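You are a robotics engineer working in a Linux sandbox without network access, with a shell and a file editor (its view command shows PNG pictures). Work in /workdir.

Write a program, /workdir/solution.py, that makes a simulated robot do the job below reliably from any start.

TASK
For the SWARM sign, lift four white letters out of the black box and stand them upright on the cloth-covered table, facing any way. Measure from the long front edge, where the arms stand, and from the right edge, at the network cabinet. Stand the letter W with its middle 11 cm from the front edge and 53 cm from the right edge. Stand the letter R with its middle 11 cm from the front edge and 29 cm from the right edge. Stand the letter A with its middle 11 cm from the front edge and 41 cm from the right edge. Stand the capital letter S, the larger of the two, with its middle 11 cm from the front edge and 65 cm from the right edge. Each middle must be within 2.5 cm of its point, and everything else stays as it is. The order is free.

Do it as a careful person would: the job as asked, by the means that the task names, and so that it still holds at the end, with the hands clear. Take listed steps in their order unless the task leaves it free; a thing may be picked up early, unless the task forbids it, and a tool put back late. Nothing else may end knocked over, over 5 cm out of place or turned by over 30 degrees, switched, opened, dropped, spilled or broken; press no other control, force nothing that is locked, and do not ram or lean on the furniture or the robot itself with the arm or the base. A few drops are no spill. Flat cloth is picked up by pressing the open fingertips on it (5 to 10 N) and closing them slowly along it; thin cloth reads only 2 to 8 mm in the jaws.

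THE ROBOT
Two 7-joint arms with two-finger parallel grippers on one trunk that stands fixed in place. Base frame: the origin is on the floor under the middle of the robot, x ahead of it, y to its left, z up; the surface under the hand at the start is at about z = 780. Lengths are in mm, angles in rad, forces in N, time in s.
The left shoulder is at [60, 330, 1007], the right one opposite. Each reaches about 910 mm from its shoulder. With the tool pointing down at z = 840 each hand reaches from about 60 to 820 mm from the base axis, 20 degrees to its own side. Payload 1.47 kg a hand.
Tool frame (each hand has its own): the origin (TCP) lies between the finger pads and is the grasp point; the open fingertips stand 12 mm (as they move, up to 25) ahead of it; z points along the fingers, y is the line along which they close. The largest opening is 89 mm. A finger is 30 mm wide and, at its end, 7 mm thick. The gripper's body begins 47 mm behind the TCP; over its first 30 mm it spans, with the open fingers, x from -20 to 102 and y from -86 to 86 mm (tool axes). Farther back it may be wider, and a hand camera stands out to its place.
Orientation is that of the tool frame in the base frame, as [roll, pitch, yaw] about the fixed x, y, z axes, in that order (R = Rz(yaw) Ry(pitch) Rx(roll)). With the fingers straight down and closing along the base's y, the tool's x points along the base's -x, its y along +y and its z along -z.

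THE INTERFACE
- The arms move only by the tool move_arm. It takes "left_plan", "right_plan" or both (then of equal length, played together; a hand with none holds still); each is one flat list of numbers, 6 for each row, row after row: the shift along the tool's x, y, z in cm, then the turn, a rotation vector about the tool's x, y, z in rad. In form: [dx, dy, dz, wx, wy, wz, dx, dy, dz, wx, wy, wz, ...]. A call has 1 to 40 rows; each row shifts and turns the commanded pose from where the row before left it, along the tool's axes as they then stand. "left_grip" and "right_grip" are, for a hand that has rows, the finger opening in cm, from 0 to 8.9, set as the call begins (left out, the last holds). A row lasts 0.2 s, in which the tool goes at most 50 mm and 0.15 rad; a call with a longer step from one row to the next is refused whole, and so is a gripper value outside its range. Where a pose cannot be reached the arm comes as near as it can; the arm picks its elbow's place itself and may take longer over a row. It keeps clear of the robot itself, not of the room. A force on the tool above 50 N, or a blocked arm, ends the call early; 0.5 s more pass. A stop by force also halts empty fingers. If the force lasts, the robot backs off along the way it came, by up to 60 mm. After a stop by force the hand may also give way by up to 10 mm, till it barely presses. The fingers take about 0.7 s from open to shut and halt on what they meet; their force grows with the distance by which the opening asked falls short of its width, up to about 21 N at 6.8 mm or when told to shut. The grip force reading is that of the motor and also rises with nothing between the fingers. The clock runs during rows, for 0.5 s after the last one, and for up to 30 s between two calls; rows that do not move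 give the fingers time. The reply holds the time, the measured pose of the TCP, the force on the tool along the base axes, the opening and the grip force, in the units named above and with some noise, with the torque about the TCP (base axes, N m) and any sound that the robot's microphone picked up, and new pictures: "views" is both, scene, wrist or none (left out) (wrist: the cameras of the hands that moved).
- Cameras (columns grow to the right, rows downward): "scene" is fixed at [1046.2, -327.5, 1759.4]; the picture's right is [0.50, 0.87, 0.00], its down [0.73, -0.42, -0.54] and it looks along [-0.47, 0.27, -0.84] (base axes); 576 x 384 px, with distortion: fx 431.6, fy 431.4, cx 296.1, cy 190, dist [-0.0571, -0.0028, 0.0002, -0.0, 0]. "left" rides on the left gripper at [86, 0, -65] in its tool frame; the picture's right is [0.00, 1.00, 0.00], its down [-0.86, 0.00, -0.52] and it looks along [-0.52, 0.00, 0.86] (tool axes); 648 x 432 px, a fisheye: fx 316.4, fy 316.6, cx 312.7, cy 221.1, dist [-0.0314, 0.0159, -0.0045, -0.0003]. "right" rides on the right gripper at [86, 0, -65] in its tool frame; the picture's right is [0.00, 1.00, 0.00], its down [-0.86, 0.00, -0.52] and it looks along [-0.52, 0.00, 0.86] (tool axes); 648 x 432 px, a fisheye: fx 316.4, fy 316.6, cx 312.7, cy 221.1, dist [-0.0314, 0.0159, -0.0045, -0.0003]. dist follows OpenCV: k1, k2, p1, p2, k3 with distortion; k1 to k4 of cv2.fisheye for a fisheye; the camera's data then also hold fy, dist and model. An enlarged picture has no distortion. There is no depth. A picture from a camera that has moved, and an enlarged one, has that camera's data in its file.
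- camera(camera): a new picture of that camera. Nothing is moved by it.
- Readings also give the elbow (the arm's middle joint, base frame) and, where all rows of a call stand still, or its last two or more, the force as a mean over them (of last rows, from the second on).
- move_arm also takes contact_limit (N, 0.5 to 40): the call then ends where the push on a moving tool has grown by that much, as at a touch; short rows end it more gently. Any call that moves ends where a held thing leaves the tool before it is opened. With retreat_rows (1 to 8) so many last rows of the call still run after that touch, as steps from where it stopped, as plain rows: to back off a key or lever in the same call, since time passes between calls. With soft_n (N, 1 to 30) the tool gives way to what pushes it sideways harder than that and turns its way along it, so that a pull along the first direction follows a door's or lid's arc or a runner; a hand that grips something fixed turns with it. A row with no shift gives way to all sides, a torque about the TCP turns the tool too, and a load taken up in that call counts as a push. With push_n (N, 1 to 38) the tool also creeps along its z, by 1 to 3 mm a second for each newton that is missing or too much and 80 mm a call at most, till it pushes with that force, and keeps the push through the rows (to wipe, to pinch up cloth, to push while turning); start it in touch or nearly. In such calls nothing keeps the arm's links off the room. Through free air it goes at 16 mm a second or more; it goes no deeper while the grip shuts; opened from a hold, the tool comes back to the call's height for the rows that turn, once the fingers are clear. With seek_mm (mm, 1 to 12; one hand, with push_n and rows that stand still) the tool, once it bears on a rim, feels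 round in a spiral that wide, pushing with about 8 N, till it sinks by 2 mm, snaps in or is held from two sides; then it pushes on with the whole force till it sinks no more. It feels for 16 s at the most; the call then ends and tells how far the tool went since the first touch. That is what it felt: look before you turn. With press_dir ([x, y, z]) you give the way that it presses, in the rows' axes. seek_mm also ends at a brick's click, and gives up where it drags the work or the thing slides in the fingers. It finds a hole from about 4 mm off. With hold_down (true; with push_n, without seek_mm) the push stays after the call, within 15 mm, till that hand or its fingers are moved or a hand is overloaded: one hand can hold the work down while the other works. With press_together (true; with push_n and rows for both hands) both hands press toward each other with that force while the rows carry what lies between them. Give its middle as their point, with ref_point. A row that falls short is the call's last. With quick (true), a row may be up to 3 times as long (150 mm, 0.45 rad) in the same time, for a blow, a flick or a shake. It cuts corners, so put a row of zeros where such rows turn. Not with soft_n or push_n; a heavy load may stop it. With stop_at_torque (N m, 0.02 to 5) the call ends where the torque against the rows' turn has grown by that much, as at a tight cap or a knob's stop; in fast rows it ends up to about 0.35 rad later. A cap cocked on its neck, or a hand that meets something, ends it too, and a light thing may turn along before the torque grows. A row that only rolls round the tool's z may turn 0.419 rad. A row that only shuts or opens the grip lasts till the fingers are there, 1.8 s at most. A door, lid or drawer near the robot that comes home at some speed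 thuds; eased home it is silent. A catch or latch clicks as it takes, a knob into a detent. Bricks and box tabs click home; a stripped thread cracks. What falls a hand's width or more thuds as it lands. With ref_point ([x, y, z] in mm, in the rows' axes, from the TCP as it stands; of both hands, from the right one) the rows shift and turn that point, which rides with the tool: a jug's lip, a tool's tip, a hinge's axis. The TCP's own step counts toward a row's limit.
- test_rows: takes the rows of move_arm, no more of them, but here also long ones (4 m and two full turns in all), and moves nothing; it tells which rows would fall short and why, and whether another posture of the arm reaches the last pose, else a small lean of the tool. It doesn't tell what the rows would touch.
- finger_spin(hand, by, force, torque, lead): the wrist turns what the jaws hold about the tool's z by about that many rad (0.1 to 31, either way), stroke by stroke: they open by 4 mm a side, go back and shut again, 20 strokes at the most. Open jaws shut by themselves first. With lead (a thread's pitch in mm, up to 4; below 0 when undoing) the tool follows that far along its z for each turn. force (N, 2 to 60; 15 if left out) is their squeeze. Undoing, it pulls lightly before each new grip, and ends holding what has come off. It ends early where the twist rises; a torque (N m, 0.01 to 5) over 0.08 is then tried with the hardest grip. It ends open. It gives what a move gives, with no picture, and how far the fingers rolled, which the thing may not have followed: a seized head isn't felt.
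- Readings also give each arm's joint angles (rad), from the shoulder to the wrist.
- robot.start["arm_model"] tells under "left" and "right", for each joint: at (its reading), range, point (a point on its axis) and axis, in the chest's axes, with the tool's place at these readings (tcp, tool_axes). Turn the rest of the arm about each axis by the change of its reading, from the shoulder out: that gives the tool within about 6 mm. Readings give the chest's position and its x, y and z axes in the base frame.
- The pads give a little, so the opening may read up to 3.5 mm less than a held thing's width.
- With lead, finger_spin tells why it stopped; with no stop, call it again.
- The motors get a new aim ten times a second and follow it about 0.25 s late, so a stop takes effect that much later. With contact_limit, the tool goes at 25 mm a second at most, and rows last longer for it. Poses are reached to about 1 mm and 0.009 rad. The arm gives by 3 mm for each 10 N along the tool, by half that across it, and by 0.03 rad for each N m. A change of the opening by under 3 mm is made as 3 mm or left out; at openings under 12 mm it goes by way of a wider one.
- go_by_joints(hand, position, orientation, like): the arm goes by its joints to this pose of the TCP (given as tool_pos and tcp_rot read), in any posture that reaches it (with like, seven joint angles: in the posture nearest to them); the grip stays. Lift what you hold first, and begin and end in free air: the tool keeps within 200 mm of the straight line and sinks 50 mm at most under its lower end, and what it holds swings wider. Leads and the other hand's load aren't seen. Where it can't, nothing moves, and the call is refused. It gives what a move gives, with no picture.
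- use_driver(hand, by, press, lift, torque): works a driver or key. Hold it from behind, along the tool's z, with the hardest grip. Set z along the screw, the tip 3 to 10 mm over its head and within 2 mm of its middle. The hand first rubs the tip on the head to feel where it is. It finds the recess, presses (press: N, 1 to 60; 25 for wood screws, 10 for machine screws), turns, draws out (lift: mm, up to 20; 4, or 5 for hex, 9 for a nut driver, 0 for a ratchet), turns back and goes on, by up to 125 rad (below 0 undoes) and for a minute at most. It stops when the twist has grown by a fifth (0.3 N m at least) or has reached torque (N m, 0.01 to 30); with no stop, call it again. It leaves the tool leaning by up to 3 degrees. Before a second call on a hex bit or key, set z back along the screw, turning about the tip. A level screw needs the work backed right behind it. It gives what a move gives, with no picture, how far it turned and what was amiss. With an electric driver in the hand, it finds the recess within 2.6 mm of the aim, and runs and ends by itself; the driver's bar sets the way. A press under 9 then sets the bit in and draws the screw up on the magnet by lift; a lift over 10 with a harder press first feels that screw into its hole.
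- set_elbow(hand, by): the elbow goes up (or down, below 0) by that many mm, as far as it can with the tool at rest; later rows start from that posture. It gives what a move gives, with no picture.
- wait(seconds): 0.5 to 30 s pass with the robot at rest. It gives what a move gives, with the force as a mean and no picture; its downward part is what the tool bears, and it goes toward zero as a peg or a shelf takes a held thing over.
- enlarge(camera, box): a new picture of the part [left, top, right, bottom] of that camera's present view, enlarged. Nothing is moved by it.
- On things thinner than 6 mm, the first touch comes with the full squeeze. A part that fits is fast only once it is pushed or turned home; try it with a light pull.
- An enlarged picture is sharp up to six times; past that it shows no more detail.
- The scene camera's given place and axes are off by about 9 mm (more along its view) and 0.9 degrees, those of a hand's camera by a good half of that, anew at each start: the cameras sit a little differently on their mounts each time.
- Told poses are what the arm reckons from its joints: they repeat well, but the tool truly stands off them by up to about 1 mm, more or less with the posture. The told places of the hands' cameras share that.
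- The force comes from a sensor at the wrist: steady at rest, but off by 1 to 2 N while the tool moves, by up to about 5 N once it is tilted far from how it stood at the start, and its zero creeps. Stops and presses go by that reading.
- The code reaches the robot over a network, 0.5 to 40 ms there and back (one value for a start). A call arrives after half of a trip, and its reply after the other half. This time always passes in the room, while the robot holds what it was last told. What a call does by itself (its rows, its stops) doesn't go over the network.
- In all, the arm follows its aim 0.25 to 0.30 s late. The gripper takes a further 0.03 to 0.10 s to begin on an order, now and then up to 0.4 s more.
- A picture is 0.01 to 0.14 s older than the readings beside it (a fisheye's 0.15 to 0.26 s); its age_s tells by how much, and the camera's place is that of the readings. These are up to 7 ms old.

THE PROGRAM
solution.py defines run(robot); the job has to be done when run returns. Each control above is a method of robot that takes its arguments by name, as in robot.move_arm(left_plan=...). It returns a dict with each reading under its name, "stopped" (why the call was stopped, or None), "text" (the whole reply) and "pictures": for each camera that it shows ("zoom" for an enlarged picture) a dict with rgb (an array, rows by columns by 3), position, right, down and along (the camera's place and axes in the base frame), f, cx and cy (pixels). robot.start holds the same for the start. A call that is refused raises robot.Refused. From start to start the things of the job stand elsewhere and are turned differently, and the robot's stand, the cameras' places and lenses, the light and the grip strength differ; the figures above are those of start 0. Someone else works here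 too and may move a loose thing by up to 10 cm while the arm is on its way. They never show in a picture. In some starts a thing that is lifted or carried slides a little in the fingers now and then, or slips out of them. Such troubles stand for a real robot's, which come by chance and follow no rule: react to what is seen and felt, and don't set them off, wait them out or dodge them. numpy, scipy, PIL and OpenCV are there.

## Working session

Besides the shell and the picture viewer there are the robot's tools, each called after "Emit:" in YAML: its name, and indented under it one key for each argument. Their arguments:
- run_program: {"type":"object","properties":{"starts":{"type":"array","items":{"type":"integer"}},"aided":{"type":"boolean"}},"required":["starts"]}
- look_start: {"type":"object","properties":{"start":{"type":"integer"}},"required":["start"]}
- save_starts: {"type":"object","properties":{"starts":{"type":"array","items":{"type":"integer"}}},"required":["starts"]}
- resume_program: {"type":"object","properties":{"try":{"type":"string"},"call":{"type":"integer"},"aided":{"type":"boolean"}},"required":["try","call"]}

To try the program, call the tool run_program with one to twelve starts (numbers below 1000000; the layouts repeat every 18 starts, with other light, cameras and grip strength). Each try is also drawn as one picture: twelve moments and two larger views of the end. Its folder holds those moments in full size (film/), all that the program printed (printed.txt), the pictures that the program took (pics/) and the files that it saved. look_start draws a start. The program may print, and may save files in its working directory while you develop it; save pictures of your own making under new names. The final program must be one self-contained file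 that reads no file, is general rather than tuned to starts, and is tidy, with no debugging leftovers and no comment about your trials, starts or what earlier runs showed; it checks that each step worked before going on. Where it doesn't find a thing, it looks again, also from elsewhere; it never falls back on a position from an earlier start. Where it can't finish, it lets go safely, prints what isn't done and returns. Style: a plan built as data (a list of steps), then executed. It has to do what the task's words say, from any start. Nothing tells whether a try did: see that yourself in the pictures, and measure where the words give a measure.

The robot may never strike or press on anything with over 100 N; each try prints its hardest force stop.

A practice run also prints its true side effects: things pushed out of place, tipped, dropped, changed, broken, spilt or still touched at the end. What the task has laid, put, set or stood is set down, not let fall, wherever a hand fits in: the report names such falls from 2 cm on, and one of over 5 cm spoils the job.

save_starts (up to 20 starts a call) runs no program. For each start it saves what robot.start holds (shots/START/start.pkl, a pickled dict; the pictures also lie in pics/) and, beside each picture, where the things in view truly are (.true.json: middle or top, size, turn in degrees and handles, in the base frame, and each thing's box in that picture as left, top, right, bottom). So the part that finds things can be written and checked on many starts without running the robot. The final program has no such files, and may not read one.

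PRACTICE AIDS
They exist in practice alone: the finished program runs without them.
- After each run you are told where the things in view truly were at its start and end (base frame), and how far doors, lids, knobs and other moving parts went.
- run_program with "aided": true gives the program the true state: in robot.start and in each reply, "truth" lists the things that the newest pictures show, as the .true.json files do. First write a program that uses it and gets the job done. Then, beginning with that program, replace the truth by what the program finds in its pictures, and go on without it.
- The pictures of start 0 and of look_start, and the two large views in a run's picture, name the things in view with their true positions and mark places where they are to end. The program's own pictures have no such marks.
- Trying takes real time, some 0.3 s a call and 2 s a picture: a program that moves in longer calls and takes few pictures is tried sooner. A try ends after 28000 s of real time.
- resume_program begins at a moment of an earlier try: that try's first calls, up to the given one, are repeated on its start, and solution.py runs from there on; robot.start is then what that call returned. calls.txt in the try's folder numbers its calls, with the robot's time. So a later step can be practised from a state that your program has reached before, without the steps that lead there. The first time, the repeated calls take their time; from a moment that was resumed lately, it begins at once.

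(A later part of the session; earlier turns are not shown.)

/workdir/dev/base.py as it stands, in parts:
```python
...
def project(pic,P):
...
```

```bash
cd /workdir; head -34 runs/003_start3/printed.txt | cut -c1-150; python3 -c "
import sys; sys.path.insert(0,'dev')
from base import *
L=pickle.load(open('runs/003_start3/log.pkl','rb'))
ims=[]
for r,z in L:
    pic=z['pictures']['zoom']
    p=np.array(r['right_tool_pos']);R=Rot.from_euler('xyz',r['right_tcp_rot']).as_matrix()
    ys,zs=np.meshgrid(np.arange(-120,120,.25),np.arange(-150,60,.25))
    P=p+ys[...,None]*R[:,1]+zs[...,None]*R[:,2]
    u=project(pic,P).astype(np.float32)
    im=cv2.remap((255*(pic['rgb'][:,:,::-1]/255.)**0.5).astype(np.uint8),u[...,0],u[...,1],cv2.INTER_CUBIC)
    for k in range(0,960,40): 
        for j in range(0,840,40): cv2.circle(im,(k,j),1,(0,0,255) if k!=480 and j!=600 else (0,255,0),-1)
    ims.append(im)
cv2.imwrite('/tmp/a.png',np.hstack(ims))
"
```

```text
go right [ 500. -200.  815.] err [0.1 0.7 0.3] 0.003 None [0.0, 0.8, 0.6] 88.7 [1.005, 0.271, -0.721, 2.264, 0.278, 0.693, -3.058]
go right [ 500. -200.  785.] err [ 0.8 -1.2  9.6] 0.002 stopped in row 10 (right hand): the force on the tool changed by as much as was asked; the com
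TOUCH 88 88.4 [499.9, -201.0, 792.8] [-0.3, 0.0, 0.5]
go right [ 500. -200.  815.] err [-0.3 -0.4 -0.1] 0.002 None [0.0, 0.3, 0.4] 88.4 [0.895, 0.246, -0.611, 2.272, 0.225, 0.677, -3.018]
go right [ 500. -200.  815.] err [-0.1  0.8 -0.2] 0.002 None [0.0, -0.1, 0.2] 70.4 [0.895, 0.248, -0.609, 2.269, 0.225, 0.677, -3.016]
go right [ 500. -200.  785.] err [-0.1  0.  13.7] 0.002 stopped in row 7 (right hand): the force on the tool changed by as much as was asked; the comm
TOUCH 70 70.4 [500.0, -199.9, 798.7] [-0.2, -0.1, 0.3]
go right [ 500. -200.  815.] err [-0.2  0.1 -0.1] 0.007 None [-0.3, -0.1, 0.4] 70.0 [0.878, 0.25, -0.595, 2.262, 0.223, 0.689, -3.019]
go right [ 500. -200.  815.] err [-0.1  0.2  0.3] 0.002 None [0.5, 0.2, 0.1] 58.0 [0.881, 0.244, -0.597, 2.271, 0.216, 0.677, -3.012]
go right [ 500. -200.  785.] err [ 0.4 -0.3 16.7] 0.002 stopped in row 7 (right hand): the force on the tool changed by as much as was asked; the comm
TOUCH 58 58.0 [500.4, -200.3, 801.7] [0.2, -0.3, 0.7]
go right [ 500. -200.  815.] err [-0.2 -0.2  0. ] 0.002 None [0.1, 0.3, 0.0] 58.0 [0.873, 0.243, -0.586, 2.272, 0.213, 0.675, -3.009]
go right [ 500. -200.  815.] err [-0.2 -0.3  0.1] 0.002 None [0.2, 0.4, 0.1] 52.0 [0.873, 0.243, -0.586, 2.272, 0.213, 0.675, -3.009]
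go right [ 500. -200.  785.] err [ 0.2  0.6 17.7] 0.005 stopped in row 7 (right hand): the force on the tool changed by as much as was asked; the comm
TOUCH 52 52.4 [500.2, -199.4, 802.8] [-0.1, 0.1, 0.6]
go right [ 500. -200.  815.] err [-0.3 -0.7 -0.6] 0.009 None [-0.1, 0.6, 0.2] 52.0 [0.864, 0.243, -0.579, 2.272, 0.211, 0.674, -3.0]
go right [ 500. -200.  815.] err [0.2 0.5 0.6] 0.002 None [0.2, 0.2, -0.2] 46.1 [0.864, 0.241, -0.578, 2.271, 0.208, 0.677, -3.005]
go right [ 500. -200.  785.] err [ 0.4  0.3 18.8] 0.002 stopped in row 6 (right hand): the force on the tool changed by as much as was asked; the comm
TOUCH 46 46.1 [500.4, -199.5, 803.9] [0.1, -0.1, 0.7]
go right [ 500. -200.  815.] err [ 0.2 -0.5 -0.5] 0.011 None [-0.1, 0.1, -0.1] 46.1 [0.846, 0.244, -0.564, 2.265, 0.209, 0.684, -3.018]
go right [ 500. -200.  815.] err [-0.9  0.7  0.3] 0.004 None [-0.1, 0.0, 0.1] 40.0 [0.855, 0.236, -0.567, 2.274, 0.201, 0.674, -2.998]
go right [ 500. -200.  785.] err [-0.1 -0.2 19.4] 0.002 stopped in row 6 (right hand): the force on the tool changed by as much as was asked; the comm
TOUCH 40 40.0 [500.0, -200.1, 804.4] [-0.4, -0.1, 0.6]
go right [ 500. -200.  815.] err [ 0.6  0.  -0.1] 0.008 None [0.3, 0.3, 0.0] 40.3 [0.845, 0.244, -0.559, 2.262, 0.195, 0.686, -2.995]
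go right [ 500. -200.  815.] err [-0.9 -0.5 -0.4] 0.003 None [-0.3, 0.1, 0.0] 20.0 [0.84, 0.239, -0.555, 2.269, 0.202, 0.681, -3.004]
go right [ 500. -200.  785.] err [-0.5  0.  20.4] 0.003 stopped in row 5 (right hand): the force on the tool changed by as much as was asked; the comm
TOUCH 20 20.0 [499.6, -200.0, 805.4] [-0.2, 0.0, 0.1]
go right [ 500. -200.  815.] err [ 0.4 -0.4 -0.4] 0.005 None [-0.2, 0.2, 0.1] 20.3 [0.834, 0.237, -0.548, 2.274, 0.195, 0.668, -2.997]
go right [ 500. -200.  815.] err [-0.6 -0.2  0.5] 0.01 None [0.0, 0.2, 0.3] 0.0 [0.838, 0.232, -0.55, 2.278, 0.192, 0.67, -2.985]
go right [ 500. -200.  785.] err [-0.1  0.4 19.4] 0.003 stopped in row 6 (right hand): the force on the tool changed by as much as was asked; the comm
TOUCH 0 0.0 [499.9, -199.5, 804.5] [-0.2, 0.1, 0.3]
go right [ 500. -200.  815.] err [-0.4  0.3 -0.3] 0.003 None [-0.1, 0.1, 0.0] 0.0 [0.822, 0.237, -0.538, 2.269, 0.197, 0.679, -2.998]
go right [ 600. -200.  950.] err [-1.1 -0.1  0.1] 0.006 None [-0.2, 0.0, 0.7] 88.0 [0.871, 0.023, -0.641, 2.307, -0.415, 0.262, -2.555]
go right [ 600. -200.  950.] err [ 1.5 -0.5  0.5] 0.005 None [-0.2, 0.0, 0.0] 88.0 [0.867, 0.031, -0.635, 2.297, -0.37, 0.271, -2.594]
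```

View /tmp/a.png

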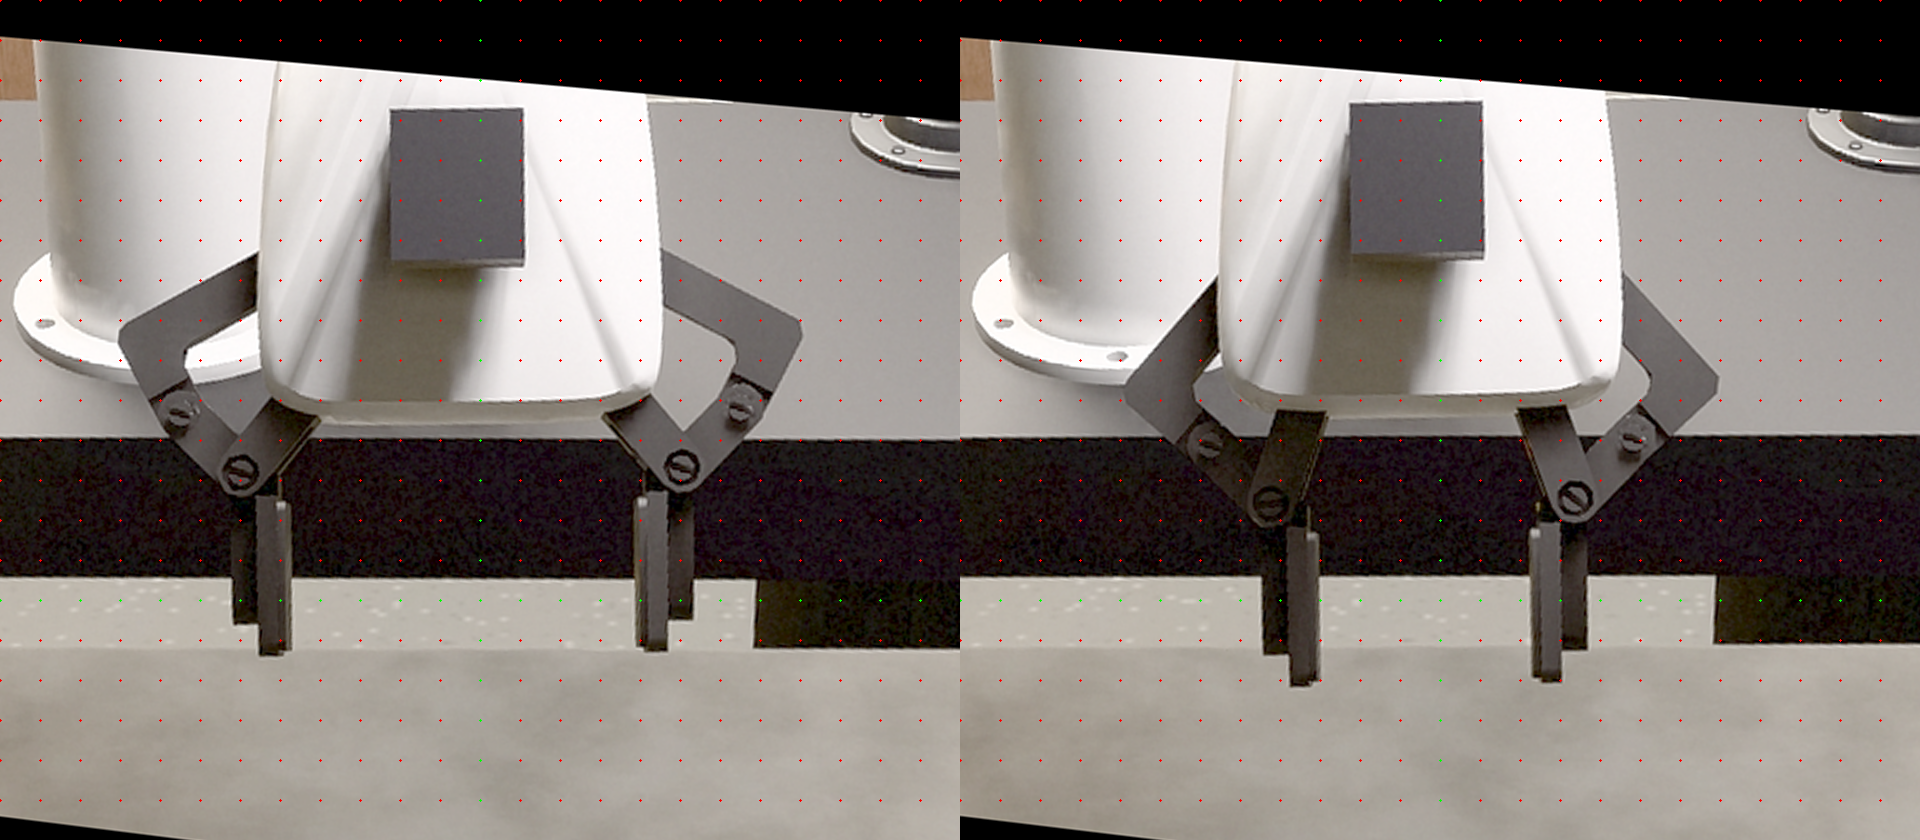

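```bash
cd /workdir; cat > dev/aided.py <<'EOF'
import numpy as np, pickle, cv2
from scipy.spatial.transform import Rotation as Rot
R0=np.array([[-1.,0,0],[0,1,0],[0,0,-1]])
SH={'left':np.array([60,330,1007.]),'right':np.array([60,-330,1007.])}
SG={'left':1,'right':-1}
CAM=np.array([86.,0,-65]); ALONG=np.array([-.518,0,.8554])
def Rz(a): return Rot.from_euler('z',a).as_matrix()
def down(yaw=0., lean=0.): return Rz(yaw)@R0@Rot.from_euler('y',lean).as_matrix()
def tip(g): return np.sqrt(55**2-(g/2-9)**2)-30
def stretch(h,p,R):
    v=R.T@(SH[h]-p); return np.hypot(np.hypot(v[0],v[1])-76,v[2]+247)
def split(h,p,R):
    z=R[:,2]; ax=np.cross([0,0,-1],z); n=np.linalg.norm(ax); sw=ax/max(n,1e-9)*np.arctan2(n,-z[2])
    Q=Rot.from_rotvec(-sw).as_matrix()@R@R0.T; psi=np.arctan2(Q[1,0],Q[0,0])
    w=p-247*z-SH[h]; al=np.arctan2(w[1],w[0]); rel=(SG[h]*(psi-al)+.15)%(2*np.pi)-.15
    return sw,al+SG[h]*rel,rel
def project(pic,P):
    P=np.asarray(P,float)
    d=P-pic['position']; x=d@pic['right']; y=d@pic['down']; z=d@pic['along']
    if pic.get('model')=='fisheye':
        r=np.hypot(x,y); th=np.arctan2(r,z); k=pic['dist']
        td=th*(1+k[0]*th**2+k[1]*th**4+k[2]*th**6+k[3]*th**8); s=td/np.maximum(r,1e-9)
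        return np.stack([pic['cx']+pic['f']*x*s,pic['cy']+pic['fy']*y*s],-1)
    x=x/z;y=y/z
    if pic.get('model')=='radial':
        k=pic['dist'];r2=x*x+y*y;g=1+k[0]*r2+k[1]*r2**2+k[4]*r2**3
        x,y=x*g+2*k[2]*x*y+k[3]*(r2+2*x*x),y*g+k[2]*(r2+2*y*y)+2*k[3]*x*y
    return np.stack([pic['cx']+pic['f']*x,pic['cy']+pic.get('fy',pic['f'])*y],-1)
class Arm:
    def __init__(s,robot):
        s.r=robot; s.last=robot.start; s.T={}; s.note(robot.start); s.log=[]
    def note(s,r):
        for t in r.get('truth',[]):
            o=s.T.get(t['name'])
            if o and 'centre' in t and (np.abs(np.array(o['centre'])-t['centre']).max()>1.5 or abs(o['tilt']-t['tilt'])>1): print('   truth',t['name'],t['centre'],t['yaw'],t['tilt'])
            s.T[t['name']]=t
    def pose(s,h):
        return np.array(s.last[h+'_tool_pos'],float),Rot.from_euler('xyz',s.last[h+'_tcp_rot']).as_matrix()
    def go(s,h,p,R,grip=None,step=40,still=0,**k):
        p=np.array(p,float); p0,Q=s.pose(h)
        s0,y0,_=split(h,p0,Q); s1,y1,_=split(h,p,R)
        n=int(max(1,np.ceil(np.linalg.norm(p-p0)/step),np.ceil((np.linalg.norm(s1-s0)+abs(y1-y0))/.14)))
        rows=[]
        for i in range(1,n+1):
            f=i/n; N=Rot.from_rotvec(s0+f*(s1-s0)).as_matrix()@Rz(y0+f*(y1-y0))@R0
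            rows.append([float(v) for v in list(Q.T@(p-p0)/n/10)+list(Rot.from_matrix(Q.T@N).as_rotvec())]); Q=N
        rows+=[[0.]*6]*still
        for i in range(0,len(rows),40):
            kw={h+'_plan':sum(rows[i:i+40],[])}
            if grip is not None: kw[h+'_grip']=grip/10
            s.last=s.r.move_arm(**kw,**k)
        q,Q=s.pose(h)
        print('go',s.last['time_s'],h,p.round(1),'err',(q-p).round(1),np.linalg.norm(Rot.from_matrix(Q.T@R).as_rotvec()).round(3),s.last['stopped'],s.last[h+'_wrist_force'],s.last[h+'_gripper_width'],s.last[h+'_grip_force'],s.last[h+'_joint angles'],round(stretch(h,p,R)),s.last.get('sound',''))
        s.note(s.last)
        return s.last
    def grip(s,h,g):
        s.last=s.r.move_arm(**{h+'_plan':[0.]*6,h+'_grip':g/10})
        print('grip',g,s.last[h+'_gripper_width'],s.last[h+'_grip_force'],s.last[h+'_wrist_force']); s.note(s.last)
        return s.last[h+'_gripper_width']
    def snap(s,h,tag):
        r=s.r.camera(camera=h); s.note(r); s.log.append((tag,s.last,r)); return r
    def zoom(s,h,tag,c,half):
        r=s.r.camera(camera=h); s.note(r); u=project(r['pictures'][h],c)
        z=s.r.enlarge(camera=h,box=[int(max(0,u[0]-half)),int(max(0,u[1]-half)),int(min(648,u[0]+half)),int(min(432,u[1]+half))]); s.log.append((tag,s.last,r,z))
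def choose(t,depth,hands,lift):
    best=None
    for h in hands:
        for flip in (0,np.pi):
            for lean in np.radians([0,5,-5,10,-10,15,-15,20,-20,25,-25]):
                R=down(np.radians(t['yaw'])+flip,lean)
                p=np.array(t['centre'])+[0,0,30-depth]-R[:,2]*tip(40)
                if 'shallow'==lift: p[2]+=15*abs(np.sin(lean))
                st=stretch(h,p+[0,0,35 if lift=='shallow' else 72],R); rel=split(h,p,R)[2]
                c=abs(lean)*100+max(0,st-630)*3+max(0,abs(rel-np.pi)-2.6)*200+rel
                if best is None or c<best[0]: best=(c,h,p,R)
    return best[1:]
PARK={'left':([300,400,1100],down(.9)),'right':([300,-400,1100],down(-.9))}
def run(robot):
    a=Arm(robot)
    st=a.T["table's front strip"]['top']
    front,right=st[0]-149,st[1]-602.5
    h='left' if a.T['letter box']['centre'][1]>-70 else 'right'
    o='right' if h=='left' else 'left'
    a.go(o,*PARK[o])
    print('front',front,'right',right)
    try:
      for name,off,shift in [('letter w',530,None),('letter a',410,[0,-20,0]),('letter r',290,[20,-90,0]),('capital letter s',650,None)]:
        for stage in (['shallow'] if shift else [])+['deep']:
            for attempt in range(3):
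                t=a.T[name]
                _,p,R=choose(t,6.5 if stage=='shallow' else 25,[h],stage)
                q,Q=a.pose(h)
                a.go(h,[p[0],p[1],940],R,grip=46 if stage=='shallow' else 54)
                a.snap(h,'pre '+name)
                if np.abs(np.array(a.T[name]['centre'])-t['centre']).max()<2: break
            a.go(h,p,R,contact_limit=4,step=5)
            w=a.grip(h,0)
            if stage=='shallow':
                a.go(h,p+[0,0,3],R)
                s1=np.array([0,shift[1],3.])
                a.go(h,p+s1,R,step=10)
                s1[0]=shift[0]
                a.go(h,p+s1,R,step=10)
                a.go(h,p+s1-[0,0,6],R,contact_limit=2,step=1)
                a.grip(h,48)
                a.go(h,p+s1+[0,0,30],R)
                a.snap(h,'shifted '+name)
        a.go(h,p+[0,0,72],R,step=20)
        a.snap(h,'held '+name)
        c=np.array(t['centre'])
        g=np.array([front+110,right+off,810.])
        best=None
        for dy in np.arange(0,2*np.pi,np.pi/2):
            Q=Rz(dy)@R; q=g+Rz(dy)@(p-c); rel=split(h,q,Q)[2]
            cost=max(0,stretch(h,q+[0,0,114],Q)-630)*3+max(0,abs(rel-np.pi)-2.6)*200+abs(rel-split(h,p,R)[2])+50*abs(Q[0,1])+(30 if Q[0,0]>0 else 0)
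            if best is None or cost<best[0]: best=(cost,q,Q)
        _,q,Q=best
        a.go(h,q+[0,0,114],Q,step=30)
        a.snap(h,'carried '+name)
        a.go(h,q+[0,0,12],Q,step=20)
        a.go(h,q-[0,0,4],Q,contact_limit=2,step=2)
        a.snap(h,'down '+name)
        a.grip(h,60)
        a.go(h,q+[0,0,114],Q,grip=60)
        a.snap(h,'placed '+name)
      if PHOTO:
        a.grip(h,88)
        for name in ['letter w','letter a','letter r','capital letter s']:
            c=np.array(a.T[name]['centre'])
            for yaw,lean in [(0.2,-.35),(np.pi,-.3)]:
                R=down(SG[h]*yaw,lean)
                p=c-R@ALONG*230-R@CAM
                a.go(h,[p[0],p[1],max(p[2],930)],R)
                a.zoom(h,'photo '+name,c,80)
    finally:
        pickle.dump(a.log,open('log.pkl','wb'))
EOF
(cat dev/aided.py; echo PHOTO=True) > solution.py
```

```text
(no output)
```

Emit:
run_program:
  starts: [3]
  aided: true

```text
start 3: the program ran to its end; ended at 142 s after 104 calls; force stops 0; side effects: none; picture: runs/004_start3/film.png
truly, at the start (base frame, mm): letter w middle [694.0, 87.0, 852.0], turned -89.0 degrees; table's front strip top [509.0, 82.0, 780.0], turned -90.0 degrees; letter r middle [649.0, 210.0, 852.0], turned -89.0 degrees; letter a middle [661.0, 152.0, 852.0], turned 1.0 degrees; capital letter s middle [702.0, 207.0, 852.0], turned -93.0 degrees; letter box middle [690.0, 138.0, 827.0], turned -90.0 degrees; small letter s middle [726.0, 149.0, 844.0], turned -2.0 degrees
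truly, at the end (base frame, mm): letter w middle [470.0, 10.0, 810.0], turned -179.0 degrees; table's front strip top [509.0, 82.0, 780.0], turned -90.0 degrees; letter r middle [469.0, -231.0, 810.0], turned -179.0 degrees; letter a middle [471.0, -110.0, 810.0], turned -180.0 degrees; capital letter s middle [734.0, 212.0, 852.0], turned -92.0 degrees; small letter s middle [726.0, 149.0, 844.0], turned -2.0 degrees; letter box middle [690.0, 138.0, 827.0], turned -90.0 degrees; letter m middle [1011.0, 12.0, 810.0], turned -98.0 degrees
 880.9] err [-0.5  1.  23.2] 0.009 stopped in row 11 (left hand): the force on the tool changed by as much as was asked; the commanded pose now lies on the row's line, as far along as the tool got [0.1, 0.3, 0.1] 53.6 0.1 [0.579, 0.785, -0.627, 1.22, 0.442, 1.265, -1.655] 590 
   truth capital letter s [732.0, 212.0, 852.0] -92.0 0
grip 0 0.0 22.4 [-0.4, 0.1, 4.5]
   truth capital letter s [725.0, 212.0, 855.0] -92.0 12
go 94.8 left [702.  207.  952.9] err [-0.4  0.3 -3.6] 0.003 None [0.4, -0.1, -0.4] 0.0 23.0 [0.543, 0.766, -0.616, 1.101, 0.419, 1.393, -1.632] 609 
   truth capital letter s [734.0, 212.0, 852.0] -92.0 0
go 97.8 left [470.  129.5 952.9] err [ 0.2 -0.3  1.5] 0.008 None [0.4, 0.9, 0.1] 0.0 22.6 [0.88, -0.035, -0.422, 2.115, -0.012, 1.052, -2.731] 427 
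go 99.7 left [470.  129.5 850.9] err [-1.   1.2 -0.3] 0.007 None [0.1, -0.2, 0.0] 0.0 22.4 [0.848, 0.131, -0.398, 2.257, 0.068, 0.771, -2.787] 391 
go 101.9 left [470.  129.5 834.9] err [ 0.1 -0.3 -0.1] 0.006 None [0.1, 0.2, -0.4] 0.0 22.8 [0.836, 0.168, -0.386, 2.265, 0.101, 0.724, -2.813] 388 
grip 60 59.9 0.1 [0.3, 0.1, -0.4]
go 104.5 left [470.  129.5 952.9] err [-0.7 -0.8  0.1] 0.004 None [0.1, -0.2, 0.3] 59.9 0.0 [0.833, -0.031, -0.37, 2.117, -0.017, 1.054, -2.723] 427 
grip 88 88.0 0.1 [0.3, -0.2, 0.3]
go 107.3 left [395.2  -5.2 930. ] err [ 0.3  0.6 -0.2] 0.005 None [0.4, 0.0, -0.2] 88.0 0.0 [0.976, -0.042, -0.077, 2.264, -0.447, 0.806, -1.751] 385 
go 113.2 left [540.6  10.  930. ] err [ 0.3 -0.4 -0.8] 0.006 None [-0.2, 0.4, -0.5] 88.0 0.0 [0.82, 0.686, -0.466, 1.215, 0.405, 1.592, 0.354] 593 
go 119.0 left [ 396.2 -125.2  930. ] err [ 0.5 -0.2  0.5] 0.002 None [0.2, -0.4, 0.3] 88.0 0.1 [1.094, 0.274, -0.056, 1.854, -0.396, 0.934, -1.676] 483 
go 124.9 left [ 541.6 -110.   930. ] err [-5.3  0.9 -0.1] 0.098 None [0.6, 0.6, -0.5] 88.0 0.0 [0.731, 1.122, -0.274, 0.403, 0.414, 1.852, 0.557] 658 
go 130.6 left [ 394.2 -246.2  930. ] err [-0.4  0.2  0.9] 0.005 None [0.1, -0.1, 0.2] 88.0 0.0 [1.117, 0.66, 0.056, 1.264, -0.408, 1.176, -1.635] 587 
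go 134.0 left [ 539.6 -231.   930. ] err [-72.9  -6.2  -0.7] 1.468 None [-0.1, 0.3, 0.2] 88.0 0.1 [0.976, 1.124, -0.079, 0.408, 0.042, 1.627, -0.501] 734 
go 137.8 left [659.2 196.8 964.4] err [ 1.4 -0.2  0.7] 0.01 None [0.1, -0.7, 0.1] 88.0 0.0 [0.356, 0.276, -0.105, 1.81, -0.188, 0.747, -2.569] 494 
go 141.6 left [804.6 212.  968.1] err [-67.3  -7.   -1.5] 1.386 None [0.6, 0.1, -0.2] 88.0 0.0 [0.236, 1.077, -0.211, 0.391, 0.157, 1.688, -1.21] 785
```

```bash
cd /workdir; head -62 runs/004_start3/printed.txt | sed 's/stopped in row \([0-9]*\) (left hand): the force on the tool changed by as much as was asked; the commanded pose now lies on the row.s line, as far along as the tool got/TOUCH/' | cut -c1-170; python3 -c "
import sys; sys.path.insert(0,'dev')
from aided import *
L=pickle.load(open('runs/004_start3/log.pkl','rb'))
ims=[cv2.resize(l[3]['pictures']['zoom']['rgb'][:,:,::-1],(480,480)) for l in L if len(l)==4]
cv2.imwrite('/tmp/a.png',np.vstack([np.hstack(ims[:4]),np.hstack(ims[4:])]))
ims=[cv2.putText(l[2]['pictures']['left']['rgb'][:,:,::-1].copy(),l[0],(10,30),0,1,(0,255,0),2) for l in L if len(l)==3]
ims=[cv2.resize(i,None,fx=.6,fy=.6,interpolation=cv2.INTER_AREA) for i in ims]
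while len(ims)%5: ims.append(ims[0]*0)
cv2.imwrite('/tmp/b.png',np.vstack([np.hstack(ims[i:i+5]) for i in range(0,len(ims),5)]))
"
```

```text
go 3.1 right [ 300. -400. 1100.] err [ 1.1  1.  -0.6] 0.002 None [-0.1, 0.3, 0.1] 88.7 0.1 [0.782, -1.007, -0.538, 2.255, -0.461, 1.798, -1.881] 382 
front 360.0 right -520.5
go 6.2 left [694.   89.1 940. ] err [ 0.6 -0.2  0.1] 0.004 None [0.3, 0.2, 0.0] 54.0 0.1 [0.661, 0.876, -0.66, 0.962, 0.581, 1.429, -1.436] 620 
go 9.2 left [694.   89.1 880.8] err [0.  0.1 0.2] 0.005 None [-0.1, -0.3, -0.3] 54.0 0.0 [0.712, 0.899, -0.667, 1.115, 0.62, 1.276, -1.485] 606 
grip 0 40.0 27.3 [-0.1, -0.2, -0.2]
go 12.5 left [694.   89.1 952.8] err [-0.3 -0.2 -0.3] 0.002 None [-0.3, -0.1, -0.1] 40.0 27.6 [0.649, 0.871, -0.653, 0.927, 0.572, 1.459, -1.426] 624 
   truth letter w [694.0, 87.0, 924.0] -89.0 0
go 15.7 left [472.1   9.5 952.8] err [ 0.4 -0.4 -0.3] 0.004 None [0.0, -0.6, -0.5] 40.0 27.7 [1.079, 0.269, -0.496, 1.766, 0.194, 1.215, -2.602] 503 
   truth letter w [470.0, 9.0, 924.0] -179.0 0
go 17.6 left [472.1   9.5 850.8] err [ 0.3 -0.1  0. ] 0.007 None [-0.4, 0.2, -0.3] 40.0 27.8 [1.07, 0.393, -0.473, 1.913, 0.279, 0.962, -2.669] 473 
   truth letter w [470.0, 9.0, 822.0] -179.0 0
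go 19.9 left [472.1   9.5 834.8] err [-0.5  0.2  4.5] 0.007 TOUCH [-0.3, 0.2, 0.3] 40.0 28.1 [1.065, 0.412, -0.463, 1.92, 0.281, 0.937, -2.67] 470 
   truth letter w [470.0, 10.0, 810.0] -179.0 1
grip 60 59.9 0.0 [-0.4, 0.2, 0.2]
go 22.1 left [472.1   9.5 952.8] err [ 0.6 -0.1  0. ] 0.003 None [-0.1, -0.1, -0.2] 59.9 0.2 [1.054, 0.265, -0.464, 1.766, 0.178, 1.215, -2.594] 503 
go 27.7 left [661. 152. 940.] err [ 0.7 -1.5 -1.3] 0.012 None [0.1, 0.2, 0.0] 46.1 0.0 [0.878, 0.785, -0.942, 1.283, 0.625, 1.382, -0.023] 579 
go 29.9 left [661.  152.  899.4] err [ 0.2  0.3 -0.3] 0.005 None [0.1, -0.2, 0.1] 46.1 0.0 [0.915, 0.819, -0.949, 1.375, 0.663, 1.283, -0.054] 568 
grip 0 40.0 27.6 [-0.1, -0.4, 0.3]
go 32.2 left [661.  152.  902.4] err [ 0.  -0.1  0.3] 0.01 None [0.2, -0.1, -0.4] 40.0 27.0 [0.913, 0.808, -0.949, 1.379, 0.667, 1.283, -0.049] 569 
   truth letter a [661.0, 152.0, 856.0] 1.0 1
go 33.2 left [661.  132.  902.4] err [-0.6 -0.2 -0.2] 0.008 None [-0.3, -0.2, -0.4] 40.0 28.0 [0.916, 0.831, -0.934, 1.33, 0.658, 1.306, -0.012] 575 
   truth letter a [660.0, 132.0, 855.0] 0.0 1
go 34.0 left [661.  132.  902.4] err [ 0.5  0.6 -0.5] 0.007 None [-0.2, 0.0, -0.3] 40.0 27.3 [0.922, 0.827, -0.935, 1.34, 0.66, 1.292, -0.007] 575 
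go 36.0 left [661.  132.  896.4] err [-0.4 -0.3  2.9] 0.006 TOUCH [-0.4, 0.1, 1.1] 40.0 27.9 [0.923, 0.826, -0.93, 1.349, 0.66, 1.285, -0.014] 573 
   truth letter a [661.0, 132.0, 852.0] 0.0 0
grip 48 47.5 0.0 [0.4, 0.1, -0.2]
go 37.8 left [661.  132.  932.4] err [ 0.3  1.1 -0.6] 0.007 None [-0.1, 0.3, -0.1] 47.2 0.1 [0.902, 0.791, -0.934, 1.293, 0.632, 1.351, 0.002] 583 
go 39.1 left [661. 132. 940.] err [-0.4 -0.6 -0.2] 0.007 None [0.3, 0.0, 0.1] 54.4 0.0 [0.904, 0.787, -0.937, 1.276, 0.618, 1.368, 0.005] 585 
go 42.2 left [661.  132.  880.9] err [-0.1 -0.7  0.9] 0.007 None [0.0, 0.2, 0.1] 54.4 0.1 [0.901, 0.834, -0.885, 1.358, 0.646, 1.253, -0.026] 570 
grip 0 40.0 27.8 [-0.2, 0.0, 0.4]
go 44.6 left [661.  132.  952.9] err [-0.3  1.  -0.9] 0.005 None [0.3, -0.3, -0.2] 40.0 27.7 [0.887, 0.778, -0.935, 1.244, 0.616, 1.403, 0.0] 589 
   truth letter a [661.0, 133.0, 922.0] 0.0 1
go 49.8 left [ 470.  -110.5  952.9] err [ 1.4 -1.3  0.4] 0.008 None [0.1, 0.0, -0.3] 40.0 27.8 [1.101, 0.49, -0.367, 1.454, 0.18, 1.227, -2.421] 560 
   truth letter a [472.0, -112.0, 924.0] -180.0 0
go 51.8 left [ 470.  -110.5  850.9] err [-1.4 -0.4 -1.2] 0.001 None [0.2, -0.3, -0.3] 40.0 27.8 [1.105, 0.586, -0.347, 1.613, 0.229, 0.983, -2.459] 534 
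   truth letter a [469.0, -111.0, 820.0] 180.0 1
go 53.7 left [ 470.  -110.5  834.9] err [0.5 0.1 5.3] 0.001 TOUCH [0.0, 0.0, 0.9] 40.0 28.4 [1.096, 0.6, -0.34, 1.616, 0.23, 0.963, -2.463] 531 
   truth letter a [471.0, -110.0, 810.0] 180.0 1
grip 60 60.5 0.0 [0.0, 0.0, 0.4]
go 55.9 left [ 470.  -110.5  952.9] err [-0.1  0.  -0.4] 0.001 None [-0.1, 0.0, -0.2] 60.5 0.0 [1.077, 0.482, -0.333, 1.463, 0.161, 1.223, -2.417] 560 
go 59.0 left [649. 210. 940.] err [ 1.5 -0.9  1. ] 0.007 None [-0.2, 0.3, 0.1] 46.4 0.1 [0.74, 0.586, -0.733, 1.461, 0.405, 1.253, -1.59] 555 
go 61.4 left [649.  210.  899.4] err [-0.7  0.6 -0.2] 0.008 None [0.2, 0.3, 0.1] 46.4 0.0 [0.747, 0.606, -0.709, 1.557, 0.415, 1.131, -1.604] 543 
grip 0 40.0 27.9 [0.4, -0.2, 0.4]
go 63.7 left [649.  210.  902.4] err [ 0.4 -0.2 -0.2] 0.004 None [0.1, -0.2, -0.7] 40.0 28.4 [0.735, 0.609, -0.702, 1.534, 0.419, 1.155, -1.606] 544 
   truth letter r [649.0, 209.0, 855.0] -89.0 1
go 66.1 left [649.  120.  902.4] err [0.4 0.2 0. ] 0.007 None [0.1, 0.0, -0.2] 40.0 27.9 [0.82, 0.689, -0.675, 1.405, 0.435, 1.197, -1.456] 567 
   truth letter r [650.0, 120.0, 855.0] -89.0 0
go 67.1 left [669.  120.  902.4] err [ 0.1  0.  -0.2] 0.007 None [0.5, 0.4, -0.4] 40.0 27.9 [0.745, 0.763, -0.646, 1.269, 0.456, 1.258, -1.459] 586 
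   truth letter r [669.0, 119.0, 855.0] -89.0 1
go 68.7 left [669.  120.  896.4] err [0.  0.2 3.2] 0.004 TOUCH [0.2, 0.2, 0.0] 40.0 27.8 [0.749, 0.764, -0.646, 1.276, 0.454, 1.25, -1.454] 584 
   truth letter r [669.0, 120.0, 852.0] -89.0 1
grip 48 47.2 0.0 [0.2, 0.0, 0.1]
go 70.4 left [669.  120.  932.4] err [-1.   0.3 -0.6] 0.004 None [-0.3, -0.2, -0.6] 47.2 0.0 [0.742, 0.73, -0.648, 1.234, 0.428, 1.309, -1.438] 594 
go 71.2 left [669. 120. 940.] err [0.3 0.1 0.7] 0.006 None [0.4, -0.2, -0.5] 54.4 0.1 [0.735, 0.728, -0.646, 1.208, 0.424, 1.332, -1.435] 596 
go 74.3 left [669.  120.  880.9] err [ 0.4  0.  -0.4] 0.004 None [0.3, 0.1, 0.0] 54.4 0.1 [0.733, 0.773, -0.607, 1.302, 0.442, 1.203, -1.452] 581 
grip 0 40.0 28.4 [0.0, 0.1, -0.2]
go 76.6 left [669.  120.  952.9] err [-0.2  0.5 -0.1] 0.004 None [0.1, 0.3, -0.5] 40.0 28.1 [0.721, 0.73, -0.646, 1.164, 0.421, 1.377, -1.428] 600 
   truth letter r [669.0, 120.0, 924.0] -89.0 0
go 80.1 left [ 470.  -230.5  952.9] err [-0.4  1.1  1.1] 0.004 None [0.3, 0.0, -0.2] 40.0 28.3 [1.016, 1.014, -0.26, 0.552, 0.218, 1.588, -2.248] 648 
   truth letter r [469.0, -230.0, 925.0] -179.0 0
go 81.9 left [ 470.  -230.5  850.9] err [-0.3 -1.1  0.1] 0.003 None [0.0, 0.2, -0.3] 40.0 27.9 [1.082, 0.972, -0.284, 0.935, 0.244, 1.258, -2.285] 625 
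   truth letter r [469.0, -232.0, 822.0] -179.0 0
```

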